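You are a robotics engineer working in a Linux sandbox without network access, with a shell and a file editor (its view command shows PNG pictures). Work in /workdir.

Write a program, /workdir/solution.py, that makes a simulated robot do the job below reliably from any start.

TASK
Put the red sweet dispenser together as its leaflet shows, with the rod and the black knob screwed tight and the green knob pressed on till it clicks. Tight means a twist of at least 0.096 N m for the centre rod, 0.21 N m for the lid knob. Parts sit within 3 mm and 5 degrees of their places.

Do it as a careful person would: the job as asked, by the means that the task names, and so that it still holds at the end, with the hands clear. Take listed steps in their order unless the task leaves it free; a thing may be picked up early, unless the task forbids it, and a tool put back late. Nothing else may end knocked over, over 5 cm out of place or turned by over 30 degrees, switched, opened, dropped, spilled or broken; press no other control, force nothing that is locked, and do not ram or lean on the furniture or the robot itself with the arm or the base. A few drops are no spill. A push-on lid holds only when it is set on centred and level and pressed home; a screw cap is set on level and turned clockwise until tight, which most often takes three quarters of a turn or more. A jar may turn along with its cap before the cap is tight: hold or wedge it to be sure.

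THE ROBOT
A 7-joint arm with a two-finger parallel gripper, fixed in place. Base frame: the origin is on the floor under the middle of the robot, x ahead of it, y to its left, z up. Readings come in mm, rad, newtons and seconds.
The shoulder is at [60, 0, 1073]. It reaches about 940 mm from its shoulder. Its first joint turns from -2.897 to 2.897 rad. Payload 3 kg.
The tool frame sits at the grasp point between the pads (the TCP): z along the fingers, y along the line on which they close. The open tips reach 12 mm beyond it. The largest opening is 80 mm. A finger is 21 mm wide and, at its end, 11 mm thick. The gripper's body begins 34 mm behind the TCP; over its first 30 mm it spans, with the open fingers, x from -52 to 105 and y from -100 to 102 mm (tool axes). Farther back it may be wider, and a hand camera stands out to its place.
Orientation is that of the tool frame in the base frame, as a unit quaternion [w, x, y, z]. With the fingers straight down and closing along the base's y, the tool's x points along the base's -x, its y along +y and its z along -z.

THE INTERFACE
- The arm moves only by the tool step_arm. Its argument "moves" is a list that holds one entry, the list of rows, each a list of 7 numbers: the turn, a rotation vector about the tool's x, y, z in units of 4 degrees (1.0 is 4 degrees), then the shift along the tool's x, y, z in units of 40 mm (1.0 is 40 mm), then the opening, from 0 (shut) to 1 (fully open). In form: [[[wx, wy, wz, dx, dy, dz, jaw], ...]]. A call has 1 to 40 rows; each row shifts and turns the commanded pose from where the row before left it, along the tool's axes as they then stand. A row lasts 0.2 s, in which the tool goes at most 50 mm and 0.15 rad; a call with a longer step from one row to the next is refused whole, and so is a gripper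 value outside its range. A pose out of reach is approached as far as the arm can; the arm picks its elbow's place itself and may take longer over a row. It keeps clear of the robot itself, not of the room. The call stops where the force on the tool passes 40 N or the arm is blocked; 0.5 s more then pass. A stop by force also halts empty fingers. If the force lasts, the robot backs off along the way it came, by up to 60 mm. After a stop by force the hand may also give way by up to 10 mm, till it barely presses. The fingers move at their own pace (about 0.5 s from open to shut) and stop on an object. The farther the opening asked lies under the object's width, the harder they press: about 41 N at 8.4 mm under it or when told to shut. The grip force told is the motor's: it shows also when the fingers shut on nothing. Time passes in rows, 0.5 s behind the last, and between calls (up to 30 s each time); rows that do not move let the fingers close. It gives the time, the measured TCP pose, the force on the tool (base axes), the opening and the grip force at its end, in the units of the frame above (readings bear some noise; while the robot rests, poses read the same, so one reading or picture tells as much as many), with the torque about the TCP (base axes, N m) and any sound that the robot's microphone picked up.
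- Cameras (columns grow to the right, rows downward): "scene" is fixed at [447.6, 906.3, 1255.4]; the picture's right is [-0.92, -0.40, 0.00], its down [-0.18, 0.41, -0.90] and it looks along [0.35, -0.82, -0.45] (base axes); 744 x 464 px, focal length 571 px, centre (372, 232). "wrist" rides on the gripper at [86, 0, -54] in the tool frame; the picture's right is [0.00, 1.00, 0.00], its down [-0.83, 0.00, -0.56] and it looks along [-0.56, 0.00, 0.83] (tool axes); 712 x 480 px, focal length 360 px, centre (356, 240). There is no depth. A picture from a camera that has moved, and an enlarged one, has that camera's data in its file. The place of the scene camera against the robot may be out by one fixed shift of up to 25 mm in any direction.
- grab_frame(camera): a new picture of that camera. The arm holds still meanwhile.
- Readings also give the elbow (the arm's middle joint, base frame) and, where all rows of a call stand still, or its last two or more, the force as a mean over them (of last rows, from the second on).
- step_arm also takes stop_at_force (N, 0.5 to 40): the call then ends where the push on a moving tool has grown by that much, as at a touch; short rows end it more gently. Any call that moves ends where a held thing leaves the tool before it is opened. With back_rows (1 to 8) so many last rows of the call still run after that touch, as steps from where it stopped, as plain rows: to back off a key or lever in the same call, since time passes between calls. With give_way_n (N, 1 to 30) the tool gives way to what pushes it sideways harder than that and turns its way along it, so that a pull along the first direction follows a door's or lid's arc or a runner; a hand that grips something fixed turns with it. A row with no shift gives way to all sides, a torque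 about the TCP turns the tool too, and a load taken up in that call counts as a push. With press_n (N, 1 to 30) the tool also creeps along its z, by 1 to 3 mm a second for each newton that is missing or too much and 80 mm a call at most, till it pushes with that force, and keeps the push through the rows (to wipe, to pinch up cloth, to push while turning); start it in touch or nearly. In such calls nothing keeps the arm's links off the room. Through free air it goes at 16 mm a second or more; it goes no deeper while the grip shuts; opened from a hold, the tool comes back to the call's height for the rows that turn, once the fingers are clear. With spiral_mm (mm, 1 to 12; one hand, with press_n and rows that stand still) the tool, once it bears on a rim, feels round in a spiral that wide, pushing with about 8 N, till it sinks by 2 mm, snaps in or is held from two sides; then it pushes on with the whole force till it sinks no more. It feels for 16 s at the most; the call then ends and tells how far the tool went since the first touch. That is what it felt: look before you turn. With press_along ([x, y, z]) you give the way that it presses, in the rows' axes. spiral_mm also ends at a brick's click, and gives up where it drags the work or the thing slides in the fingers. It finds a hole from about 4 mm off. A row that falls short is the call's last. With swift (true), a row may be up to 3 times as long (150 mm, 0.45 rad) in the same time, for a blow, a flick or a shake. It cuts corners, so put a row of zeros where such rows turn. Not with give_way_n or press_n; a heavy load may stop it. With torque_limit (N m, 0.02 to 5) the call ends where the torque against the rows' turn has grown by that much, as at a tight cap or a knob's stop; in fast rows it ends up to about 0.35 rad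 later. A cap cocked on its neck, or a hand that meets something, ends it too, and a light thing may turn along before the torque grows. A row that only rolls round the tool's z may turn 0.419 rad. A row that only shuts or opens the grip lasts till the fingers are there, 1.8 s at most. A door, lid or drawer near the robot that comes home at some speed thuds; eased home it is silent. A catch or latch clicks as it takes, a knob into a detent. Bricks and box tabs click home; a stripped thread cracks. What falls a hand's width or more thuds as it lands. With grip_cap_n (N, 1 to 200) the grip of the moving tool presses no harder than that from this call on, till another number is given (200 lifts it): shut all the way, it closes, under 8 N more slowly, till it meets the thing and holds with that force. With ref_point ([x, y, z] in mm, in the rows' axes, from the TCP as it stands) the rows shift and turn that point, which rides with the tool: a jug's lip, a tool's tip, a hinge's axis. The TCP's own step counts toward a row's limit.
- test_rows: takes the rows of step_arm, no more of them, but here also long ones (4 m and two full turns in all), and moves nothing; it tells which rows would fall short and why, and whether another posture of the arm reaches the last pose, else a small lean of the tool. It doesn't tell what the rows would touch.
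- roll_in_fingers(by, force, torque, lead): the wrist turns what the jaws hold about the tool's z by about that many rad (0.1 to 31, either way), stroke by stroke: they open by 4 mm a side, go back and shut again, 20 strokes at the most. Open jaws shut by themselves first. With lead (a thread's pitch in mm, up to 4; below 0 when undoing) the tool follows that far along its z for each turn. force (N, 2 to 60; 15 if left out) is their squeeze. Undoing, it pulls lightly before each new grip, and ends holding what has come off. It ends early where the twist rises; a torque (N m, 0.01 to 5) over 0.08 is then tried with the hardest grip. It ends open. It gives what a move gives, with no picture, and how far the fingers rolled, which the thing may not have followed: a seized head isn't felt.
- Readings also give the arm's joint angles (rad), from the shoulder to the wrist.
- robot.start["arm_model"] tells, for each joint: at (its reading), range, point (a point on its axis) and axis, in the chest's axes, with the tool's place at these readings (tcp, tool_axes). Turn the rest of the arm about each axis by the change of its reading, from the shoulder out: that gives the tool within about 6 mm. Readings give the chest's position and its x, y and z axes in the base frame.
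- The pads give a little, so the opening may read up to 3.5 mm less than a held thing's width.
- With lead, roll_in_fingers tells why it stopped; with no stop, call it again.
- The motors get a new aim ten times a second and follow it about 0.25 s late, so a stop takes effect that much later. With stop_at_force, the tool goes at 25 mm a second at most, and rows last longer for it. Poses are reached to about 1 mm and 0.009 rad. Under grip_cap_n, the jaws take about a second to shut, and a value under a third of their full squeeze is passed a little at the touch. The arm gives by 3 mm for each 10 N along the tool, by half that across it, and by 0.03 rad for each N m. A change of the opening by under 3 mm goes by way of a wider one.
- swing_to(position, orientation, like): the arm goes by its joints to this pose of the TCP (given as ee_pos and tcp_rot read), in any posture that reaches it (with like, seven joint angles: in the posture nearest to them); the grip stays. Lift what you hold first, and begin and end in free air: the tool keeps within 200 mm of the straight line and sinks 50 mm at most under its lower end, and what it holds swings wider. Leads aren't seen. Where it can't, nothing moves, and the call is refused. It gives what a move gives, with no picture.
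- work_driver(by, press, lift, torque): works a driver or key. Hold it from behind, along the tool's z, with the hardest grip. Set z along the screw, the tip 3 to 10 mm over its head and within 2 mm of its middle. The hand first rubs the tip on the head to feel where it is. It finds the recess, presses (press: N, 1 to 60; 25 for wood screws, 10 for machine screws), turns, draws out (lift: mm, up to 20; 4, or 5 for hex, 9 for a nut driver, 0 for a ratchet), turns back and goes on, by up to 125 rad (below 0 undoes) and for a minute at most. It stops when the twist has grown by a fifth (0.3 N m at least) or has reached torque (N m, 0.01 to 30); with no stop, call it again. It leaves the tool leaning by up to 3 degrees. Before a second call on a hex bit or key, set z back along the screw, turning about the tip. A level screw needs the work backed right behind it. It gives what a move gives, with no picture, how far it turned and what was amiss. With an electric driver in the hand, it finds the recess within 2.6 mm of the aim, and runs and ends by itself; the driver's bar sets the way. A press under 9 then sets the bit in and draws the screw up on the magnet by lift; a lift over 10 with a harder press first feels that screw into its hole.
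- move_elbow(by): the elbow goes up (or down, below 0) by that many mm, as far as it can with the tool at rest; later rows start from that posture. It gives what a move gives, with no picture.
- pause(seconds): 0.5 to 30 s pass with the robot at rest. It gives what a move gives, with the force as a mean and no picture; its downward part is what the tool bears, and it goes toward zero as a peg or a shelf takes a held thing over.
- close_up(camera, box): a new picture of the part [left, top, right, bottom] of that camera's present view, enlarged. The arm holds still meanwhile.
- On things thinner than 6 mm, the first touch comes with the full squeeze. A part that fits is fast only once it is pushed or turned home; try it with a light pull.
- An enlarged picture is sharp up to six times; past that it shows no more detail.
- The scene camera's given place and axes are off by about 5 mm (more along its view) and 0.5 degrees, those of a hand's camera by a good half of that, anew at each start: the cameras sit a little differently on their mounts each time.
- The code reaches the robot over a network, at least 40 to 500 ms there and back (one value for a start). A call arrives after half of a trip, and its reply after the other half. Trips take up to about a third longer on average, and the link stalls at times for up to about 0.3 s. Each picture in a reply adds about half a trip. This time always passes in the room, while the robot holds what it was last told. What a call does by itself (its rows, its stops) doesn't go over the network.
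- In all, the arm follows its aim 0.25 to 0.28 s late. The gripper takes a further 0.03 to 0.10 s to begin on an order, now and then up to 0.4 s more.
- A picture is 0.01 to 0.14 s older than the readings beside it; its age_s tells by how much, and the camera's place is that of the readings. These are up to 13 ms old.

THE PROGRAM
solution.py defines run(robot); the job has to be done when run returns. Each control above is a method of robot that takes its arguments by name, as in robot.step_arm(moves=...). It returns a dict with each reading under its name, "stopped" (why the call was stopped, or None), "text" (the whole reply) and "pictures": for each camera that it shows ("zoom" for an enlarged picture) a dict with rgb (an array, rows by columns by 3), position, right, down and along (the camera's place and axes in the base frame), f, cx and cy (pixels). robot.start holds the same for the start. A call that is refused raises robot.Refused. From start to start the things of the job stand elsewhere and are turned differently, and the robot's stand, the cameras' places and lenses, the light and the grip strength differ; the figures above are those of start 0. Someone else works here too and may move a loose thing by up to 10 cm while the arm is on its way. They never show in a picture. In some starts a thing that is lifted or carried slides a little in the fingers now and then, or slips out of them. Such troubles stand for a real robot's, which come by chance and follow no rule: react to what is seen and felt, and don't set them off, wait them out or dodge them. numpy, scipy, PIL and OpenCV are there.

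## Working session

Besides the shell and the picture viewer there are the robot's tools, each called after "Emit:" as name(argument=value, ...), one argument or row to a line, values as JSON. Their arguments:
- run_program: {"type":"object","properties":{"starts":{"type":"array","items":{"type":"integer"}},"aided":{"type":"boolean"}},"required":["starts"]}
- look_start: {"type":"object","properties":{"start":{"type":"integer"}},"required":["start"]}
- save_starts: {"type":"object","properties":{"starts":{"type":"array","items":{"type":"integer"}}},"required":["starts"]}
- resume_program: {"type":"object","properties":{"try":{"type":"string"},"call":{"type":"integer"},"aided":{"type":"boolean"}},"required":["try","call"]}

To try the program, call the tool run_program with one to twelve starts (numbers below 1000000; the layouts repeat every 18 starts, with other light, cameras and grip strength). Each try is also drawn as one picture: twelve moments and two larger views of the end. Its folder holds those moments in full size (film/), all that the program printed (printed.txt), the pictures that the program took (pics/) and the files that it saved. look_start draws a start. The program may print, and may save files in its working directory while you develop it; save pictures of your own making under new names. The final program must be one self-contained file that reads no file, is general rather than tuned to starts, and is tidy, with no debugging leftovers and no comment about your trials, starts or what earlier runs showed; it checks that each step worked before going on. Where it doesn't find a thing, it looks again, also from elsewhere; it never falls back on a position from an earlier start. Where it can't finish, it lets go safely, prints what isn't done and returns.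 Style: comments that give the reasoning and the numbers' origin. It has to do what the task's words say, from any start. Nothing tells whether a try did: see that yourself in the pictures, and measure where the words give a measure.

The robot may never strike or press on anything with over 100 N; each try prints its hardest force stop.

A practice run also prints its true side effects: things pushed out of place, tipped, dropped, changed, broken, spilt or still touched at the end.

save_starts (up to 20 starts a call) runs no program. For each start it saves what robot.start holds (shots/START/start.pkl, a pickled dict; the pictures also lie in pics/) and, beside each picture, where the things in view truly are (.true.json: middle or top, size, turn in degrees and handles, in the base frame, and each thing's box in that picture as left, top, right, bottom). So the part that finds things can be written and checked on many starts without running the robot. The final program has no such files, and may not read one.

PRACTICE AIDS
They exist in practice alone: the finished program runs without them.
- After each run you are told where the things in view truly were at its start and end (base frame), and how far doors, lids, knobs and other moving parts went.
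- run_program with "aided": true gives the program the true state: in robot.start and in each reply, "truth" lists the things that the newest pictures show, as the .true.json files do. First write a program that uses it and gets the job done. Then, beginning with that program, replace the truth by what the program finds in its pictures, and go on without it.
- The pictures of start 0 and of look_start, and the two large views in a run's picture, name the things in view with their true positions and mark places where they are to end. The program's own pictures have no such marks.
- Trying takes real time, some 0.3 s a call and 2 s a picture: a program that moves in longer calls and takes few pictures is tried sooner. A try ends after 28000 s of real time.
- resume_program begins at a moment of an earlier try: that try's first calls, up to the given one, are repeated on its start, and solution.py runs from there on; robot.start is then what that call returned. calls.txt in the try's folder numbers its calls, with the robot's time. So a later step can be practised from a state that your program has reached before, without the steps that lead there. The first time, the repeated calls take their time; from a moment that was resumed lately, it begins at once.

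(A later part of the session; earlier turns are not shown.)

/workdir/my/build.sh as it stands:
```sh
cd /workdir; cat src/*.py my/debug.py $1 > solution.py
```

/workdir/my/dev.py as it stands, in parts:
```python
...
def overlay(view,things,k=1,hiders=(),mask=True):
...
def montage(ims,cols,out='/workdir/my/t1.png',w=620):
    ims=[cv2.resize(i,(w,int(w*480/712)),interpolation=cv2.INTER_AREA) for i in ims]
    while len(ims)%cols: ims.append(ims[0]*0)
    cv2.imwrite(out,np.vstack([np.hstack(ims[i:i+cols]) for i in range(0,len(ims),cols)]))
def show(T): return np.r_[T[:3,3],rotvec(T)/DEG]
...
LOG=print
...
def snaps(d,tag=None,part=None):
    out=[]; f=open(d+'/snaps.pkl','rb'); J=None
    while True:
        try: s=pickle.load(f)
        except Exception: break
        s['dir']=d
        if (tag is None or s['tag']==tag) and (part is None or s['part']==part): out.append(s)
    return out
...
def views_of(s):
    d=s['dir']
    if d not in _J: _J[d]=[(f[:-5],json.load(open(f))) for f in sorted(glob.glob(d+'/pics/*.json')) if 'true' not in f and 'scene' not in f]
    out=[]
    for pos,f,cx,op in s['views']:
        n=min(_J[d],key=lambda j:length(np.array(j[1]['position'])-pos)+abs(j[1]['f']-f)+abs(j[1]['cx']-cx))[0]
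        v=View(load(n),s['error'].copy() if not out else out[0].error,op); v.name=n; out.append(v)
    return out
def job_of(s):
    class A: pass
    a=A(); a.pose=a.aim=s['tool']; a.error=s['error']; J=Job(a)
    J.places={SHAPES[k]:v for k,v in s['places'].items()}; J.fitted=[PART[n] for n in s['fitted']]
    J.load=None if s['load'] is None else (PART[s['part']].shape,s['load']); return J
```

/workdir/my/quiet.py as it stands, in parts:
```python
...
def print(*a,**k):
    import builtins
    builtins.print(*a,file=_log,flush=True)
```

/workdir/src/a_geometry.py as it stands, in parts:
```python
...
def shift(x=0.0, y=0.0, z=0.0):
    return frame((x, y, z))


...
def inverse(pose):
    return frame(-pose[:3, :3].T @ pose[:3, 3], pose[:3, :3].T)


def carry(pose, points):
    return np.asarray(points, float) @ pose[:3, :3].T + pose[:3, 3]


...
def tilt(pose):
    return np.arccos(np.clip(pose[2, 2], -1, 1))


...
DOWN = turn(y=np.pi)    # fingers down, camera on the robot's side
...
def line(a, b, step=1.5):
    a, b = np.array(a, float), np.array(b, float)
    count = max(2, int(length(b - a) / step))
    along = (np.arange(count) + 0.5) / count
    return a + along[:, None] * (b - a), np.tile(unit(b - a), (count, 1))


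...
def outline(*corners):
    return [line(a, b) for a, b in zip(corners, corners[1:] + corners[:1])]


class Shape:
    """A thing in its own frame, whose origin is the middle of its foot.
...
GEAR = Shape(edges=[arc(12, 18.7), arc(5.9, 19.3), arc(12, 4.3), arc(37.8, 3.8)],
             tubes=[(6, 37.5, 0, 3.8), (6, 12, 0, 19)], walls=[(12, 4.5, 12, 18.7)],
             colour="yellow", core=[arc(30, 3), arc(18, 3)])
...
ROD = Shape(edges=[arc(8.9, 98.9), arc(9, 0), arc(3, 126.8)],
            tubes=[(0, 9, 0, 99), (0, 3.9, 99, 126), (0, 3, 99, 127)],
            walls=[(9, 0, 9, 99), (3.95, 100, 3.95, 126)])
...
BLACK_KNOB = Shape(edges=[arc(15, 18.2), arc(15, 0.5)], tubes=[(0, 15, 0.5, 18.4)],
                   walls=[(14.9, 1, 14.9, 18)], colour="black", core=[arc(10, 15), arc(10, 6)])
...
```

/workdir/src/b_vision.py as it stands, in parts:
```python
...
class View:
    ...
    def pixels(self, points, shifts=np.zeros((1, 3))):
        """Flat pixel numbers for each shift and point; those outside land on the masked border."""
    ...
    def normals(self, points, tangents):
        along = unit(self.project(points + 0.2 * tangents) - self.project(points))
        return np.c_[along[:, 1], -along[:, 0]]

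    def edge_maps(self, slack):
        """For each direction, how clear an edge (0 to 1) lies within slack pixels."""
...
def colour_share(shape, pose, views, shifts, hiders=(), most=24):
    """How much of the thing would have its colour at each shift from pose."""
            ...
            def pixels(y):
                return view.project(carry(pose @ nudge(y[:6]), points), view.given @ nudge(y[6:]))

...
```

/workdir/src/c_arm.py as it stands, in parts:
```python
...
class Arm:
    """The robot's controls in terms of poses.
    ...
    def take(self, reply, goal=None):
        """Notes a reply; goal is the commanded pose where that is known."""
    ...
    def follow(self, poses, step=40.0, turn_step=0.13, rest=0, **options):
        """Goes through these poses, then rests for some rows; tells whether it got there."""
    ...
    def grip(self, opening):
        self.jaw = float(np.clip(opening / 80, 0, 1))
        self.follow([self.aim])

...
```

```bash
cd /workdir; grep -n "force passed\|40 N\|\[.* step_arm\] stopped\|swing_to\]" runs/017_*/log.txt | cut -c1-260 | head -20; awk '/inspect guard/{p=1} /inspect rod/{p=0} p' runs/017_start2/log.txt | cut -c1-200 | grep -v centred
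```

```text
runs/017_start15/log.txt:188:    [323 step_arm] stopped in row 13: it sank and bears again, or is held from two sides; the commanded pose is now the measured one ['the tool went since the first touch: [4.9, 1.7, -25.6]']
runs/017_start16/log.txt:161:    [338 step_arm] stopped in row 8: the held thing left the tool; the commanded pose is now the measured one []
runs/017_start2/log.txt:25:    [60 step_arm] stopped in row 1: the force on the tool passed its limit at 40 N (the readings are from after the stop); the commanded pose is now the measured one []
runs/017_start2/log.txt:43:    [90 step_arm] stopped in row 13: it sank and bears again, or is held from two sides; the commanded pose is now the measured one ['the tool went since the first touch: [-2.9, -1.3, -21.9]']
runs/017_start3/log.txt:129:    [256 step_arm] stopped in row 13: it sank and bears again, or is held from two sides; the commanded pose is now the measured one ['the tool went since the first touch: [4.3, -4.4, -25.6]']
runs/017_start5/log.txt:98:    [208 step_arm] stopped in row 8: the held thing left the tool; the commanded pose is now the measured one []
runs/017_start8/log.txt:47:    [103 step_arm] stopped in row 8: the held thing left the tool; the commanded pose is now the measured one []
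runs/017_start9/log.txt:35:    [78 swing_to] the held thing left the tool; the commanded pose is now the measured one []
runs/017_start9/log.txt:66:    [132 step_arm] stopped in row 13: it sank and bears again, or is held from two sides; the commanded pose is now the measured one ['the tool went since the first touch: [-0.6, 1.3, -3.7]']
inspect guard 0.97 0.95 [-92.93 174.77   0.     0.     0.   -79.43]
grip best_seating 0.17 [ 77.95 592.99 756.07  -2.35  -0.     0.  ]
last look 0.96 [ 0.17  0.14 -0.12] true[-0.1 -0.7 -0.6]
gripped 46.3 36.9 [-0.13 -0.13  0.19] [-0.01 -0.77 -0.98 -0.07  0.09 -0.14]
  in hand 0.89 0.93 0.93 [ 0.2 -0.2 -0.5  0.2  0.1  0.3] true[ 0.4  0.2 -0.4] 
  in hand 0.81 0.80 0.80 [ 0.2 -0.2 -0.6  0.2  0.1  0.3] true[ 0.3  0.6 -0.1] 
  site 0.71 0.71 [ 0.19  0.39 -0.01]
  lowered [-0.24 -0.17 87.21] [-1.7 -0.1  3.1] False
  site 0.83 0.83 [ 0.07  0.28 -0.01]
seated guard 0.82 [ 0.22 -0.34  0.46  0.31  0.26 -0.17] true[ 1.1 -0.9 -0.6] 255.4
  free [  43.18 -360.07   11.94    0.33    0.59  -45.02]
```

```bash
cd /workdir; for s in 15 17; do echo == $s; awk '/inspect drum/{p=1} /inspect lid/{p=0} p' runs/017_start$s/log.txt | grep "in hand\|seated\|gripped\|lowered\|SETB\|AGAIN" | awk '/lowered/{gsub(/[][]/," "); printf "%s ", $4; next} {print; }' | cut -c1-190 | head -n 24; done; sed -n 20,30p runs/017_start2/log.txt | cut -c1-200; sed -n 56,63p runs/017_start2/calls.txt | cut -c1-300; ls runs/017_start17/film
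```

```text
== 15
gripped 3.2 23.0 [-0.37  0.16  0.54] [-0.47  0.83 -0.67  0.07 -0.09 -0.05]
  in hand 0.76 0.80 0.80 [-0.5 -0.9  0.1 -0.2  0.   0. ] true[-0.6  0.6  0.2] 
  in hand 0.80 0.88 0.86 [-0.2 -1.1 -0.3 -0.1 -0.   0. ] true[-0.8  1.2  0.8] 
100.3 100.04 101.88 99.98 103.41 102.3 103.08 102.82   AGAIN
  in hand 0.72 0.77 0.85 [-1.1 -0.5  1.1  0.1 -0.3  0. ] true[ 0.2  0.2 -0.7] tilt 1 SLID
  in hand 0.85 0.85 0.84 [ 0.2 -0.1 -0.3  0.  -0.1 -0. ] true[-0.6  0.6 -0.7] 
98.88   AGAIN
  in hand 0.86 0.86 0.85 [ 0.3 -0.2 -0.5  0.1 -0.1  0. ] true[-0.3  1.3 -0.6] tilt 1 
  in hand 0.86 0.85 0.85 [ 0.3 -0.2 -0.5  0.1 -0.1  0. ] true[-0.3  0.9 -0.5] 
99.   AGAIN
  in hand 0.86 0.85 0.85 [ 0.3 -0.2 -0.5  0.1 -0.1  0. ] true[ 0.   1.  -0.1] 
SETBACK drum it doesn't go in 3.2 [ 16.16 -49.43 219.21] 509.4
  in hand 0.86 0.85 0.84 [ 0.3 -0.2 -0.5  0.1 -0.1  0. ] true[-0.   1.  -0.2] 
gripped 3.5 23.7 [0.16 0.01 0.15] [ 0.01  0.75  0.33  0.16 -0.   -0.  ]
  in hand 0.83 0.86 0.86 [ 0.1  0.6  0.1  0.2 -0.   0. ] true[-0.6  0.1  0.2] 
  in hand 0.57 0.56 0.81 [ 0.   0.6  6.7 -0.5 -0.1  0. ] true[-0.5  0.8 -0.2] SLID
  in hand 0.80 0.80 0.80 [-0. -0.  0. -0.  0. -0.] true[0.1 1.1 0.5] 
96. seated drum 0.59 [-0.06  0.02  0.14 -0.02  0.08  0.  ] true[5.8 6.  0.2] 573.3
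== 17
gripped 3.5 25.0 [-0.11  0.23  0.15] [ 0.15  0.04  0.85 -0.01 -0.11 -0.13]
  in hand 0.61 0.65 0.71 [ 0.  -0.8  0.1 -0.2  0.4  0. ] true[ 0.2 -0.2  0.6] 
  in hand 0.71 0.77 0.81 [ 0.5 -0.2 -0.3  0.2  0.3 -0. ] true[-0.6 -1.   0.9] 
101.69 101.65 101.68 101.95 101.48 101.85 101.75 101.65   AGAIN
  in hand 0.51 0.57 0.78 [ 1.  -0.5  3.3  0.1  0.1 -0. ] true[-0.5 -0.3  0.4] SLID
  in hand 0.78 0.78 0.78 [-0.   0.1 -0.   0.1 -0.  -0. ] true[ 0.1 -0.6  0.7] 
98.2   AGAIN
  in hand 0.79 0.80 0.79 [ 0.3 -0.2 -0.6  0.3 -0.  -0. ] true[-0.7 -0.6  1.5] 
  in hand 0.79 0.80 0.80 [ 0.3 -0.1 -0.6  0.3 -0.1 -0. ] true[-0.1 -0.2  1.8] 
98.38   AGAIN
  in hand 0.79 0.79 0.79 [-0.1  0.1 -0.   0.1 -0.  -0. ] true[-0.3 -0.5  0.3] 
SETBACK drum it doesn't go in 3.3 [  9.54 -51.41 220.39] 549.1
  in hand 0.79 0.79 0.79 [-0.1  0.1 -0.   0.1 -0.  -0. ] true[-0.3 -0.5  0.1] 
gripped 3.4 24.6 [-0.02  0.58 -0.1 ] [-0.67  0.16 -0.48  0.1  -0.12 -0.13]
  in hand 0.72 0.74 0.74 [ 0.  -0.4 -0.2 -0.  -0.   0. ] true[-0.8 -0.6  0.4] 
  in hand 0.78 0.78 0.78 [ 0.  -0.5 -0.2  0.2 -0.  -0. ] true[-0.3 -1.2  0.2] 
100.58 100.64 100.64 102.27 100.57 100.6 100.74 102.31   AGAIN
  in hand 0.76 0.78 0.78 [ 0.1 -0.5 -0.3  0.2 -0.1 -0. ] true[-0.4 -0.2  0.4] 
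  in hand 0.77 0.78 0.78 [ 0.1 -0.5 -0.3  0.2 -0.1 -0. ] true[-0.5 -1.   0.9] 
100.68 101.22 101.72 100.32 100.75 100.82 103.02 100.59   AGAIN
  in hand 0.76 0.81 0.80 [ 0.3 -0.6 -0.7  0.2  0.1 -0. ] true[-0.9 -0.9  1.1] tilt 1 
  in hand 0.76 0.81 0.80 [ 0.3 -0.6 -0.6  0.2  0.1 -0. ] true[-1.  -0.5  0.8] tilt 1 
100.35 101.74 100.51 104.28 103.24 100.81 100.71 100.67   AGAIN
  in hand 0.69 0.74 0.77 [ 0.3 -0.4 -0.2  0.1 -0.2  0. ] true[-1.1 -1.   1. ] tilt 1 
  site 0.79 0.79 [-0.01  0.07 -0.02]
  centred [ -0.23   0.09 114.  ]
  centred [  0.91   0.66 113.1 ]
  centred [ -0.41   0.3  113.2 ]
  lowered [-0.41 -0.27 66.3 ] [ 0.3 -1.1  4.2] False
    [60 step_arm] stopped in row 1: the force on the tool passed its limit at 40 N (the readings are from after the stop); the commanded pose is now the measured one []
  site 0.77 0.77 [ 0.36 -0.22 -0.03]
seated gear 0.76 [ 0.54 -0.27 -0.59  0.26 -0.27  0.  ] true[ 0.1 -1.5  0.5] 136.8
  free [-13.64 326.45   0.17   0.16   0.02 -45.04]
inspect wheel 0.94 0.95 [-13.67 326.48   0.     0.     0.   -45.04]
grip best_seating 0.04 [ 84.42 746.95 767.07 -14.42  -0.     0.  ]
56 121.8 s step_arm
57 122.8 s step_arm
58 130.3 s step_arm
59 131.6 s step_arm
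60 132.7 s step_arm
61 135.5 s step_arm
62 136.8 s step_arm
63 137.2 s grab_frame
00_0s.png
01_27s.png
02_90s.png
03_117s.png
04_152s.png
05_217s.png
06_274s.png
07_488s.png
08_606s.png
09_747s.png
10_1024s.png
11_1089s.png
```

```bash
cd /workdir; cat > my/t23.py <<'E'
exec(open('/workdir/my/dev.py').read())
for d in sorted(glob.glob('runs/01[237]_start*')):
    S=snaps(d,'load','drum')
    if S: print(d,[ (show(s['load'])[:3].round(1).tolist(), round(np.degrees(tilt(s['tool']@DOWN)))) for s in (S[0],S[min(2,len(S)-1)],S[-1])])
s=snaps('runs/017_start17','load','drum')[1]; J=job_of(s); v=views_of(s)[0]
s2=snaps('runs/017_start16','load','drum')[1]; v2=views_of(s2)[0]
montage([overlay(v,[]),overlay(v2,[])],2,w=712)
E
python3 my/t23.py
```

```text
Traceback (most recent call last):
  File "/workdir/my/t23.py", line 3, in <module>
    S=snaps(d,'load','drum')
  File "<string>", line 87, in snaps
FileNotFoundError: [Errno 2] No such file or directory: 'runs/012_start1/snaps.pkl'
```

View /workdir/my/t1.png

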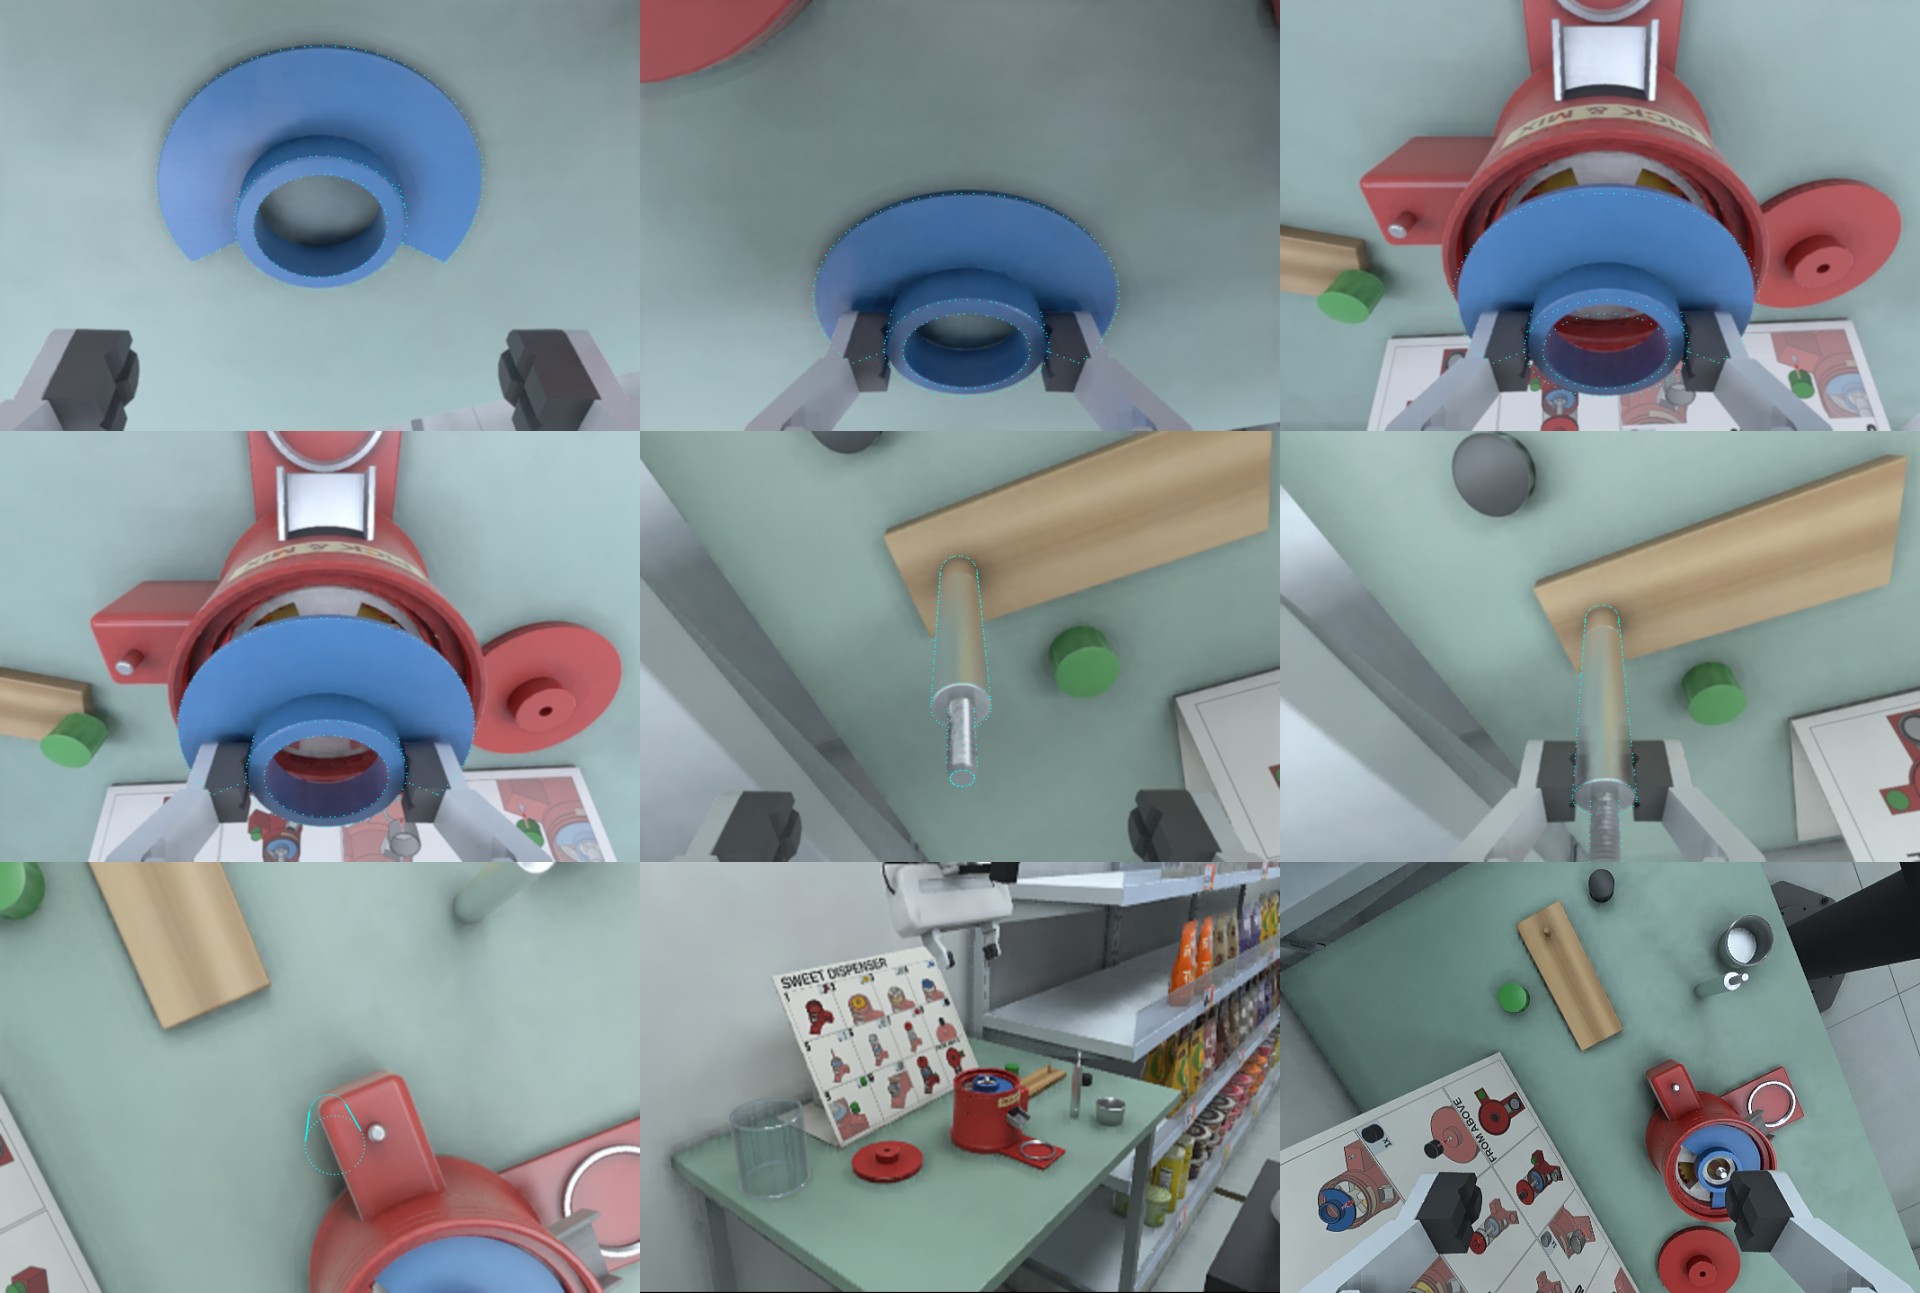

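```bash
cd /workdir; sed -i 's/01\[237\]/01[37]/' my/t23.py; python3 my/t23.py
```

```text
runs/013_start1 [([28.5, -52.3, 104.5], 15), ([27.8, -52.2, 110.1], 17), ([27.8, -52.2, 110.1], 17)]
runs/013_start14 [([-0.4, -52.6, 105.2], 0), ([-0.4, -52.6, 105.2], 0), ([-0.4, -52.6, 105.2], 0)]
runs/013_start2 [([18.9, 52.0, 106.4], 10), ([18.9, 52.0, 106.4], 10), ([18.9, 52.0, 106.4], 10)]
runs/013_start3 [([-0.6, 52.2, 106.1], 0), ([-0.6, 52.2, 106.1], 0), ([-0.6, 52.2, 106.1], 0)]
runs/013_start4 [([1.2, -52.8, 106.3], 0), ([-1.1, -52.3, 107.7], 0), ([-1.1, -52.3, 107.7], 0)]
runs/017_start1 [([18.6, -52.5, 107.5], 10), ([18.5, -51.4, 107.5], 10), ([18.5, -51.4, 107.5], 10)]
runs/017_start14 [([0.4, -52.6, 106.4], 0), ([0.4, -52.1, 107.6], 0), ([0.4, -52.1, 107.6], 0)]
runs/017_start15 [([0.6, 52.5, 107.6], 0), ([0.6, 52.5, 107.6], 0), ([-0.2, -50.5, 113.9], 1)]
runs/017_start16 [([0.2, -52.1, 107.3], 0), ([0.2, -52.1, 107.3], 0), ([0.2, -52.1, 107.3], 0)]
runs/017_start17 [([-0.1, 52.4, 106.2], 0), ([-0.1, 52.4, 106.2], 0), ([0.5, 51.0, 110.1], 1)]
runs/017_start3 [([-0.3, -52.6, 106.5], 0), ([0.8, -52.1, 106.9], 0), ([0.8, -52.1, 106.9], 0)]
runs/017_start4 [([-0.1, -52.4, 106.6], 0), ([-0.1, -52.4, 106.6], 0), ([-0.1, -52.4, 106.6], 0)]
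runs/017_start5 [([-0.8, 52.5, 106.9], 0), ([-0.1, 51.0, 114.0], 0), ([-0.1, 51.0, 114.0], 0)]
runs/017_start8 [([-0.6, -52.5, 106.7], 0), ([-0.6, -52.5, 106.7], 0), ([-0.6, -52.5, 106.7], 0)]
runs/017_start9 [([-1.2, -52.6, 106.5], 0), ([-0.4, -51.2, 112.3], 0), ([-0.4, -51.2, 112.3], 0)]
```

```bash
cd /workdir; ls runs/00[2-9]*/pics | grep -v json | tr '\n' ' ' | cut -c1-2500; cat my/tile.py
```

```text
runs/002_start0/pics: 000_scene.png 000_wrist.png 001_zoom.png 002_zoom.png 003_zoom.png 004_zoom.png 005_zoom.png 006_zoom.png 007_zoom.png  runs/003_start1/pics: 000_scene.png 000_wrist.png 003_wrist.png 004_zoom.png 005_zoom.png 006_zoom.png 007_zoom.png 008_zoom.png 009_zoom.png 010_zoom.png 011_zoom.png 012_zoom.png 013_zoom.png 014_zoom.png 015_zoom.png  runs/004_start1/pics: 000_scene.png 000_wrist.png 003_zoom.png 004_zoom.png 005_zoom.png 006_zoom.png 007_zoom.png 008_zoom.png 009_zoom.png 010_zoom.png 011_zoom.png 012_zoom.png 013_zoom.png 014_zoom.png 018_wrist.png 019_zoom.png 021_wrist.png 022_zoom.png 025_wrist.png 026_zoom.png 029_wrist.png 030_zoom.png 035_wrist.png 036_zoom.png 040_wrist.png 041_zoom.png 046_wrist.png 047_zoom.png 052_wrist.png 053_zoom.png 058_wrist.png 059_zoom.png 064_wrist.png 065_zoom.png 069_wrist.png 070_zoom.png 075_wrist.png 076_zoom.png  runs/005_start1/pics: 000_scene.png 000_wrist.png 034_wrist.png 037_wrist.png 038_zoom.png 040_wrist.png 041_zoom.png 044_wrist.png 045_zoom.png 048_wrist.png 049_zoom.png 052_wrist.png 053_zoom.png 056_wrist.png 057_zoom.png 059_wrist.png 060_zoom.png 063_wrist.png 064_zoom.png 066_wrist.png 067_zoom.png 070_wrist.png 072_wrist.png 074_wrist.png 077_wrist.png  runs/006_start1/pics: 000_scene.png 000_wrist.png 003_zoom.png 007_zoom.png 010_zoom.png 011_wrist.png 013_wrist.png 014_zoom.png  runs/007_start1/pics: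 000_scene.png 000_wrist.png 004_wrist.png 008_wrist.png 012_wrist.png 015_wrist.png 019_wrist.png 023_wrist.png 026_wrist.png 030_wrist.png 034_wrist.png 037_wrist.png  runs/008_start1/pics: 000_scene.png 000_wrist.png 002_wrist.png 005_wrist.png 007_wrist.png 010_wrist.png 012_wrist.png 016_wrist.png 025_wrist.png 028_wrist.png 037_wrist.png 041_wrist.png 050_wrist.png 054_wrist.png 062_wrist.png 066_wrist.png 075_wrist.png 079_wrist.png 087_wrist.png 091_wrist.png 099_wrist.png 102_wrist.png 107_wrist.png 114_wrist.png 122_wrist.png  runs/009_start1/pics: 000_scene.png 000_wrist.png 
import sys,cv2,numpy as np
# tile.py out cols scale rot files...
out,cols,sc,rot=sys.argv[1],int(sys.argv[2]),float(sys.argv[3]),int(sys.argv[4])
ims=[]
for f in sys.argv[5:]:
    im=cv2.imread(f)
    if rot: im=im[::-1,::-1].copy()
    W,H=int(712*sc),int(480*sc)
    k=min(W/im.shape[1],H/im.shape[0])
    im=cv2.resize(im,(int(im.shape[1]*k),int(im.shape[0]*k)),interpolation=cv2.INTER_AREA)
    c=np.zeros((H,W,3),np.uint8); c[:im.shape[0],:im.shape[1]]=im
    cv2.putText(c,f.split('/')[-1][:-4],(4,H-6),0,0.5,(0,255,255),1)
    ims.append(c)
while len(ims)%cols: ims.append(ims[0]*0)
cv2.imwrite(out,np.vstack([np.hstack(ims[i:i+cols]) for i in range(0,len(ims),cols)]))
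```

View /workdir/runs/017_start17/film/11_1089s.png

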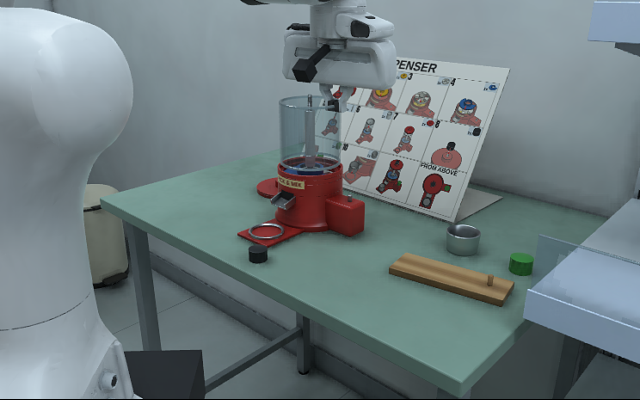

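```bash
cd /workdir; cat > my/t23.py <<'E'
exec(open('/workdir/my/dev.py').read())
ims=[]
S=snaps('runs/017_start1',None,'black knob')
for s in [x for x in S if x['tag']=='inspect'][:1]+[x for x in S if x['tag']=='last look'][-1:]+[x for x in S if x['tag']=='load'][:2]:
    v=views_of(s)[0]; T=s['places']['table']
    sh=Shape(edges=outline((-177,-416,67),(320,-416,67),(320,-416,28),(-177,-416,28)))
    ims.append(overlay(v,[(BLACK_KNOB,s['pose']),(sh,T)]))
s=snaps('runs/017_start0','last look')[-1]; v=views_of(s)[0]; ims.append(overlay(v,[(GEAR,s['pose'])]))
print(colour_share(GEAR,s['pose'],[v],np.zeros((1,3))))
s=snaps('runs/017_start2','inspect','rod')[-1]; v=views_of(s)[0]; ims.append(overlay(v,[(ROD,s['pose']),(sh,s['places']['table'])]))
montage(ims,3,w=520)
E
python3 my/t23.py
```

```text
[0.62]
```

View /workdir/my/t1.png

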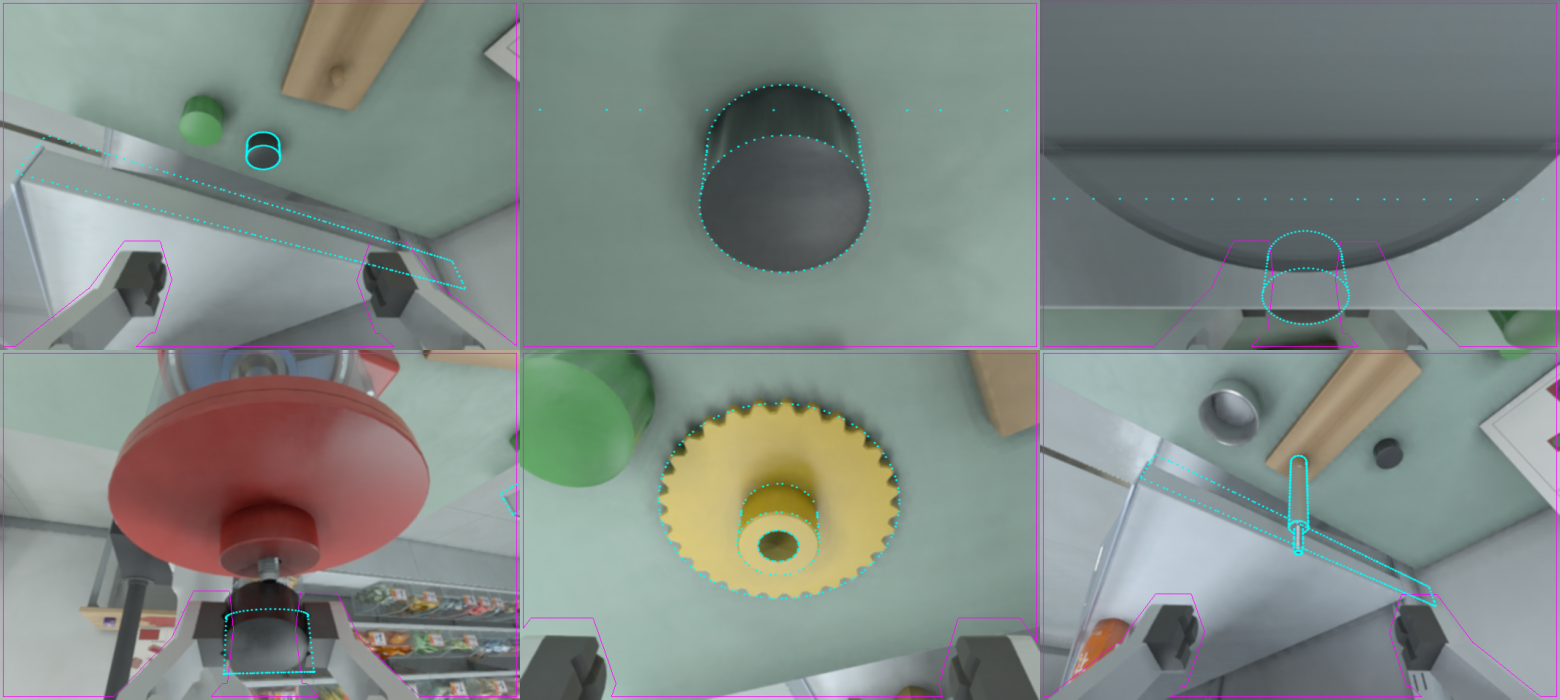

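```bash
cd /workdir; cat > my/t24.py <<'E'
exec(open('/workdir/my/dev.py').read())
ys=np.arange(-470,-395,1.5); zs=np.arange(-10,500,1.5)
Y,Z=np.meshgrid(ys,zs); tot={}
for d in sorted(glob.glob('runs/017_start*')):
    acc=np.zeros(Y.size); cnt=np.zeros(Y.size); n=0
    for s in snaps(d,'inspect'):
        T=s['places']['table']; 
        if carry(inverse(T),s['pose'][:3,3])[1]>-150: continue
        v=views_of(s)[0]; n+=1
        p,t=line((-100,0,0),(250,0,0),9); sh=np.c_[np.zeros(Y.size),Y.ravel(),Z.ravel()]@T[:3,:3].T
        P=carry(T,p); at=v.pixels(P,sh); free=v.free.take(at)
        nn=v.normals(carry(T,p+(0,-430,50)),t@T[:3,:3].T); kind=np.rint(np.arctan2(nn[:,1],nn[:,0])/np.pi*8).astype(int)%8
        m=np.array(v.cache['edges'] if v.edge_maps(1) is not None else 0).take(at+kind*v.free.size)/255
        acc+=(m*free).sum(1); cnt+=free.sum(1)
    sc=(acc/np.maximum(cnt,60)).reshape(Y.shape); tot[d]=(acc,cnt)
    low=sc*(Z<120); out=[]
    for k in range(3):
        i=np.unravel_index(low.argmax(),low.shape); out.append((Y[i],Z[i],round(low[i],2))); low[(abs(Y-Y[i])<12)&(abs(Z-Z[i])<16)]=0
    print(d,n,out,show(inverse(s['places']['base'])@T)[[0,1,5]])
acc=sum(a for a,c in tot.values()); cnt=sum(c for a,c in tot.values()); sc=(acc/np.maximum(cnt,200)).reshape(Y.shape)
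cv2.imwrite('my/t1.png',cv2.resize((sc[:100][::-1]/sc.max()*255).astype(np.uint8),None,fx=5,fy=5,interpolation=cv2.INTER_NEAREST))
low=sc*(Z<140)
for k in range(5):
    i=np.unravel_index(low.argmax(),low.shape); print(Y[i],Z[i],round(low[i],2)); low[(abs(Y-Y[i])<8)&(abs(Z-Z[i])<12)]=0
E
export OMP_NUM_THREADS=1 OPENBLAS_NUM_THREADS=1; timeout 500 python3 -u my/t24.py
```

```text
runs/017_start0 4 [(-431.0, 29.0, 0.99), (-429.5, 62.0, 0.98), (-443.0, 17.0, 0.96)] [ 85.09 -17.74  -0.03]
runs/017_start1 6 [(-429.5, 32.0, 0.92), (-414.5, 0.5, 0.82), (-429.5, 63.5, 0.73)] [ 86.15 -17.46  -0.1 ]
runs/017_start14 2 [(-444.5, 18.5, 0.61), (-429.5, 60.5, 0.6), (-449.0, 47.0, 0.6)] [ 85.61 -20.69  -0.07]
runs/017_start15 3 [(-428.0, 32.0, 0.91), (-447.5, 15.5, 0.89), (-414.5, 72.5, 0.86)] [ 90.25 -22.47  -0.84]
runs/017_start16 5 [(-423.5, 29.0, 0.52), (-437.0, 20.0, 0.47), (-432.5, 60.5, 0.43)] [-81.1  -29.6    2.98]
runs/017_start17 2 [(-467.0, -2.5, 0.9), (-452.0, 11.0, 0.87), (-440.0, 20.0, 0.85)] [ 87.45 -17.86  -0.03]
runs/017_start2 5 [(-429.5, 32.0, 0.91), (-420.5, 69.5, 0.83), (-441.5, 17.0, 0.79)] [ 86.41 -17.43   0.04]
runs/017_start3 3 [(-426.5, 32.0, 0.9), (-426.5, 62.0, 0.88), (-414.5, -2.5, 0.8)] [ 79.09 -17.54   3.84]
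runs/017_start4 2 [(-432.5, 60.5, 0.9), (-428.0, 32.0, 0.87), (-440.0, 21.5, 0.84)] [ 81.38 -11.83   3.59]
runs/017_start5 3 [(-411.5, 2.0, 0.9), (-425.0, 33.5, 0.76), (-437.0, 20.0, 0.7)] [ 76.93 -29.07  -3.82]
runs/017_start8 5 [(-429.5, 32.0, 0.93), (-429.5, 62.0, 0.93), (-416.0, -1.0, 0.87)] [ 78.13 -21.06  -0.17]
runs/017_start9 3 [(-434.0, 60.5, 0.95), (-428.0, 32.0, 0.94), (-414.5, 0.5, 0.92)] [ 80.31 -15.65   3.93]
-429.5 30.5 0.81
-429.5 62.0 0.79
-414.5 0.5 0.75
-420.5 68.0 0.65
-440.0 21.5 0.63
```

```bash
cd /workdir; cat > my/t23.py <<'E'
exec(open('/workdir/my/dev.py').read())
for s in snaps('runs/017_start1',None,'black knob'):
    t=s['truth'].get('turning knob'); print(s['tag'],s['call'],t and t['centre'])
for d in sorted(glob.glob('runs/017_start*')):
    L=open(d+'/log.txt').read().split('\n'); print(d,[l for l in L if l.startswith('furn')])
E
python3 my/t23.py
```

```text
inspect 228 [646.0, -322.0, 752.0]
last look 231 [646.0, -322.0, 752.0]
inspect 245 [646.0, -322.0, 752.0]
last look 251 [646.0, -322.0, 752.0]
inspect 265 [644.0, -322.0, 752.0]
last look 271 [644.0, -322.0, 752.0]
inspect 285 [619.0, -322.0, 752.0]
last look 291 [619.0, -322.0, 752.0]
load 295 [619.0, -322.0, 752.0]
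load 304 [619.0, -322.0, 752.0]
load 306 [619.0, -322.0, 752.0]
load 308 [619.0, -322.0, 752.0]
runs/017_start0 ['furniture [ 85.09 -17.74   0.     0.     0.    -0.03] [173.63 -34.23   4.27   0.07  30.13   0.09]']
runs/017_start1 ['furniture [ 86.29 -17.02   0.     0.     0.    -0.02] [158.56 -28.93   4.93  -0.25  30.08   1.  ]']
runs/017_start14 ['furniture [ 85.63 -20.4    0.     0.     0.    -0.08] [170.61 -24.4    5.45   0.16  30.01  -0.7 ]']
runs/017_start15 ['furniture [ 86.2  -20.19   0.     0.     0.    -1.44] [162.42   8.39   3.    -0.92  29.48   1.93]']
runs/017_start16 ['furniture [-80.5  -28.68   0.     0.     0.     3.28] [154.06 -28.42   4.97   0.39  30.01  -1.4 ]']
runs/017_start17 ['furniture [ 87.42 -17.49   0.     0.     0.    -0.02] [160.    -0.2    4.86   0.37  29.89  -1.31]']
runs/017_start2 ['furniture [ 86.49 -17.46   0.     0.     0.    -0.02] [168.76  -4.1    4.99  -0.3   29.95   1.17]']
runs/017_start3 ['furniture [ 86.14 -20.12   0.     0.     0.    -0.14] [158.65   8.97   4.91   0.43  30.17  -1.42]']
runs/017_start4 ['furniture [ 87.29 -17.71   0.     0.     0.     0.09] [167.76 -20.14   5.    -0.08  29.99   0.01]']
runs/017_start5 ['furniture [ 86.75 -20.24   0.     0.     0.     0.13] [159.99 -66.3    5.    -0.52  29.78   2.15]']
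runs/017_start8 ['furniture [ 86.64 -17.44   0.     0.     0.    -0.17] [164.63 -31.52   4.97  -0.48  29.86   1.79]']
runs/017_start9 ['furniture [ 86.5  -17.73   0.     0.     0.    -0.03] [171.78 -12.31   4.82  -0.19  29.93   0.66]']
```

```bash
cd /workdir; python3 - <<'E'
exec(open('/workdir/my/dev.py').read())
s=snaps('runs/017_start16','seated','rod')[0]; print(s['call'], show(s['places']['base']), show(inverse(s['places']['base'])@s['tool']@DOWN))
site=s['places']['base']
open('my/x5.py','w').write('''
def run(robot):
    arm=Arm(robot); site=np.array(%r)
    def at(x,y,z): return site@shift(0,0,231.5+z)@DOWN@shift(-x,-y,0)
    arm.follow([shift(z=30)@arm.aim],10)
    arm.follow([at(0,0,30)],10)
    for op,spots in ((3,[(0,s*y) for y in (18,24,32,42,52,64,80) for s in (1,-1)]+[(14,52),(-14,52),(14,-52),(-14,-52),(94,0),(80,0),(60,0),(106,0),(-42,0)]),
                     (48,[(0,s*y) for y in (42,52,64,76) for s in (1,-1)])):
        arm.grip(op)
        for x,y in spots:
            arm.follow([at(x,y,20)],25,stop_at_force=4)
            arm.follow([at(x,y,-58 if abs(x)>30 else -40)],2 ,stop_at_force=2)
            LOG(op,(x,y),carry(inverse(arm.pose),carry(site,(0,0,231.5))),arm.force,bool(arm.reply['stopped']))
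            arm.follow([at(x,y,20)],15)
'''%site.tolist())
E
sh my/build.sh my/x5.py; python3 -c "import solution"; rm -f log.txt snaps.pkl
```

```text
188 [301.93 592.71 739.85   0.     0.    44.87] [  1.69  -0.34 252.44   0.05   0.48 -31.83]
```

Emit:
resume_program(
  try="runs/017_start16",
  call=188,
  aided=true,
)

```text
start 16: the program ran to its end; ended at 766 s after 97 calls; force stops 0; side effects: none; picture: runs/018_start16/film.png
truly, at the start (base frame, mm): drive gear middle [438.0, 429.0, 750.0], turned -28.0 degrees; portion wheel middle [-27.0, 757.0, 753.0], turned -70.0 degrees; guard plate middle [149.0, 630.0, 747.0], turned -159.0 degrees; dispenser drum middle [122.0, 817.0, 795.0], turned -34.0 degrees; dispenser lid middle [251.0, 750.0, 752.0], turned -45.0 degrees; catch cup middle [484.0, 336.0, 757.0], turned -28.0 degrees; centre rod middle [578.0, 459.0, 816.0], turned -45.0 degrees; lid knob middle [564.0, 412.0, 756.0], turned 58.0 degrees; turning knob middle [301.0, 329.0, 752.0], turned -63.0 degrees; dispenser base middle [292.0, 548.0, 795.0], turned -45.0 degrees
truly, at the end (base frame, mm): drive gear middle [303.0, 593.0, 816.0], turned -44.0 degrees; portion wheel middle [303.0, 593.0, 824.0], turned -65.0 degrees; guard plate middle [295.0, 584.0, 835.0], turned -45.0 degrees; dispenser drum middle [122.0, 817.0, 795.0], turned -34.0 degrees; dispenser lid middle [251.0, 750.0, 752.0], turned -45.0 degrees; catch cup middle [484.0, 336.0, 757.0], turned -28.0 degrees; centre rod middle [303.0, 593.0, 908.0], turned 79.0 degrees; lid knob middle [565.0, 412.0, 756.0], turned 58.0 degrees; turning knob middle [301.0, 329.0, 752.0], turned -63.0 degrees; dispenser base middle [292.0, 548.0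, 795.0], turned -45.0 degrees; dispenser leaflet middle [501.0, 748.0, 873.0], turned -46.0 degrees; peg board middle [537.0, 500.0, 754.0], turned -45.0 degrees
```

```bash
cd /workdir; cat runs/018_start16/log.txt | cut -c1-120
```

```text
3 (0, 18) [ 0.6  18.24 -3.8 ] [0.7 0.3 0.3] True
3 (0, -18) [ -0.68 -17.82  -3.8 ] [-1.6 -0.4 -0.1] True
3 (0, 24) [ 1.02 23.53 -3.57] [-0.4 -0.2 -0.1] True
3 (0, -24) [  0.13 -23.85  -3.71] [-0.2 -0.7  0.5] True
3 (0, 32) [ -0.32  31.53 -27.35] [-0.5 -0.5  0.4] True
3 (0, -32) [  0.83 -31.99 -33.41] [-0.1 -0.7  0.1] True
3 (0, 42) [ -0.44  41.86 -23.94] [0.4 0.4 1.5] True
3 (0, -42) [  0.51 -41.24 -30.75] [ 0.2 -0.2  0.1] True
3 (0, 52) [  0.82  51.07 -23.02] [-0.9 -0.9  0.6] True
3 (0, -52) [ -0.54 -51.14 -29.95] [ 0.1  0.2 -0.3] True
3 (0, 64) [  0.51  63.02 -23.17] [ 0.9 -0.8 -0.1] True
3 (0, -64) [ -1.02 -63.67 -30.4 ] [-0.7 -1.7  0.8] True
3 (0, 80) [  0.37  80.3  -27.29] [ 0.  -0.5  0.9] True
3 (0, -80) [  1.52 -79.81 -33.56] [0.3 0.7 0.6] True
3 (14, 52) [ 13.2   51.7  -24.18] [-0.1  0.   0.2] True
3 (-14, 52) [-13.21  51.15 -24.03] [0.1 0.2 0.7] True
3 (14, -52) [ 14.08 -52.5  -30.86] [ 1.3 -0.1  0.2] True
3 (-14, -52) [-15.22 -52.21 -31.19] [ 0.6  0.1 -0.3] True
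3 (94, 0) [ 94.98  -1.2  -48.75] [-0.1  0.3  1. ] True
3 (80, 0) [ 79.06  -0.66 -58.2 ] [-1.1  0.2  3.3] False
3 (60, 0) [ 59.8   -0.39 -61.05] [ 0.   0.6 -0.2] False
3 (106, 0) [105.94  -0.17 -58.46] [-0.1  1.  -1. ] False
3 (-42, 0) [-42.89  -0.57 -44.57] [-0.2  0.9 -0.8] True
48 (0, 42) [-0.52 42.91 -3.64] [-0.1 -0.3  0.8] True
48 (0, -42) [  0.34 -41.65  -3.77] [ 0.1 -0.8  0.4] True
48 (0, 52) [ -1.69  51.96 -22.99] [-0.4  0.1  0.4] True
48 (0, -52) [  0.95 -50.6  -29.97] [0.  0.3 0.4] True
48 (0, 64) [ -0.11  63.24 -23.16] [0.2 0.5 0.3] True
48 (0, -64) [  1.71 -65.25 -30.73] [-0.2  0.2 -0.1] True
48 (0, 76) [ -0.82  75.69 -25.34] [ 0.1 -0.5  0.2] True
48 (0, -76) [  0.9  -74.68 -33.08] [-0.1 -0.2  0.1] True
```

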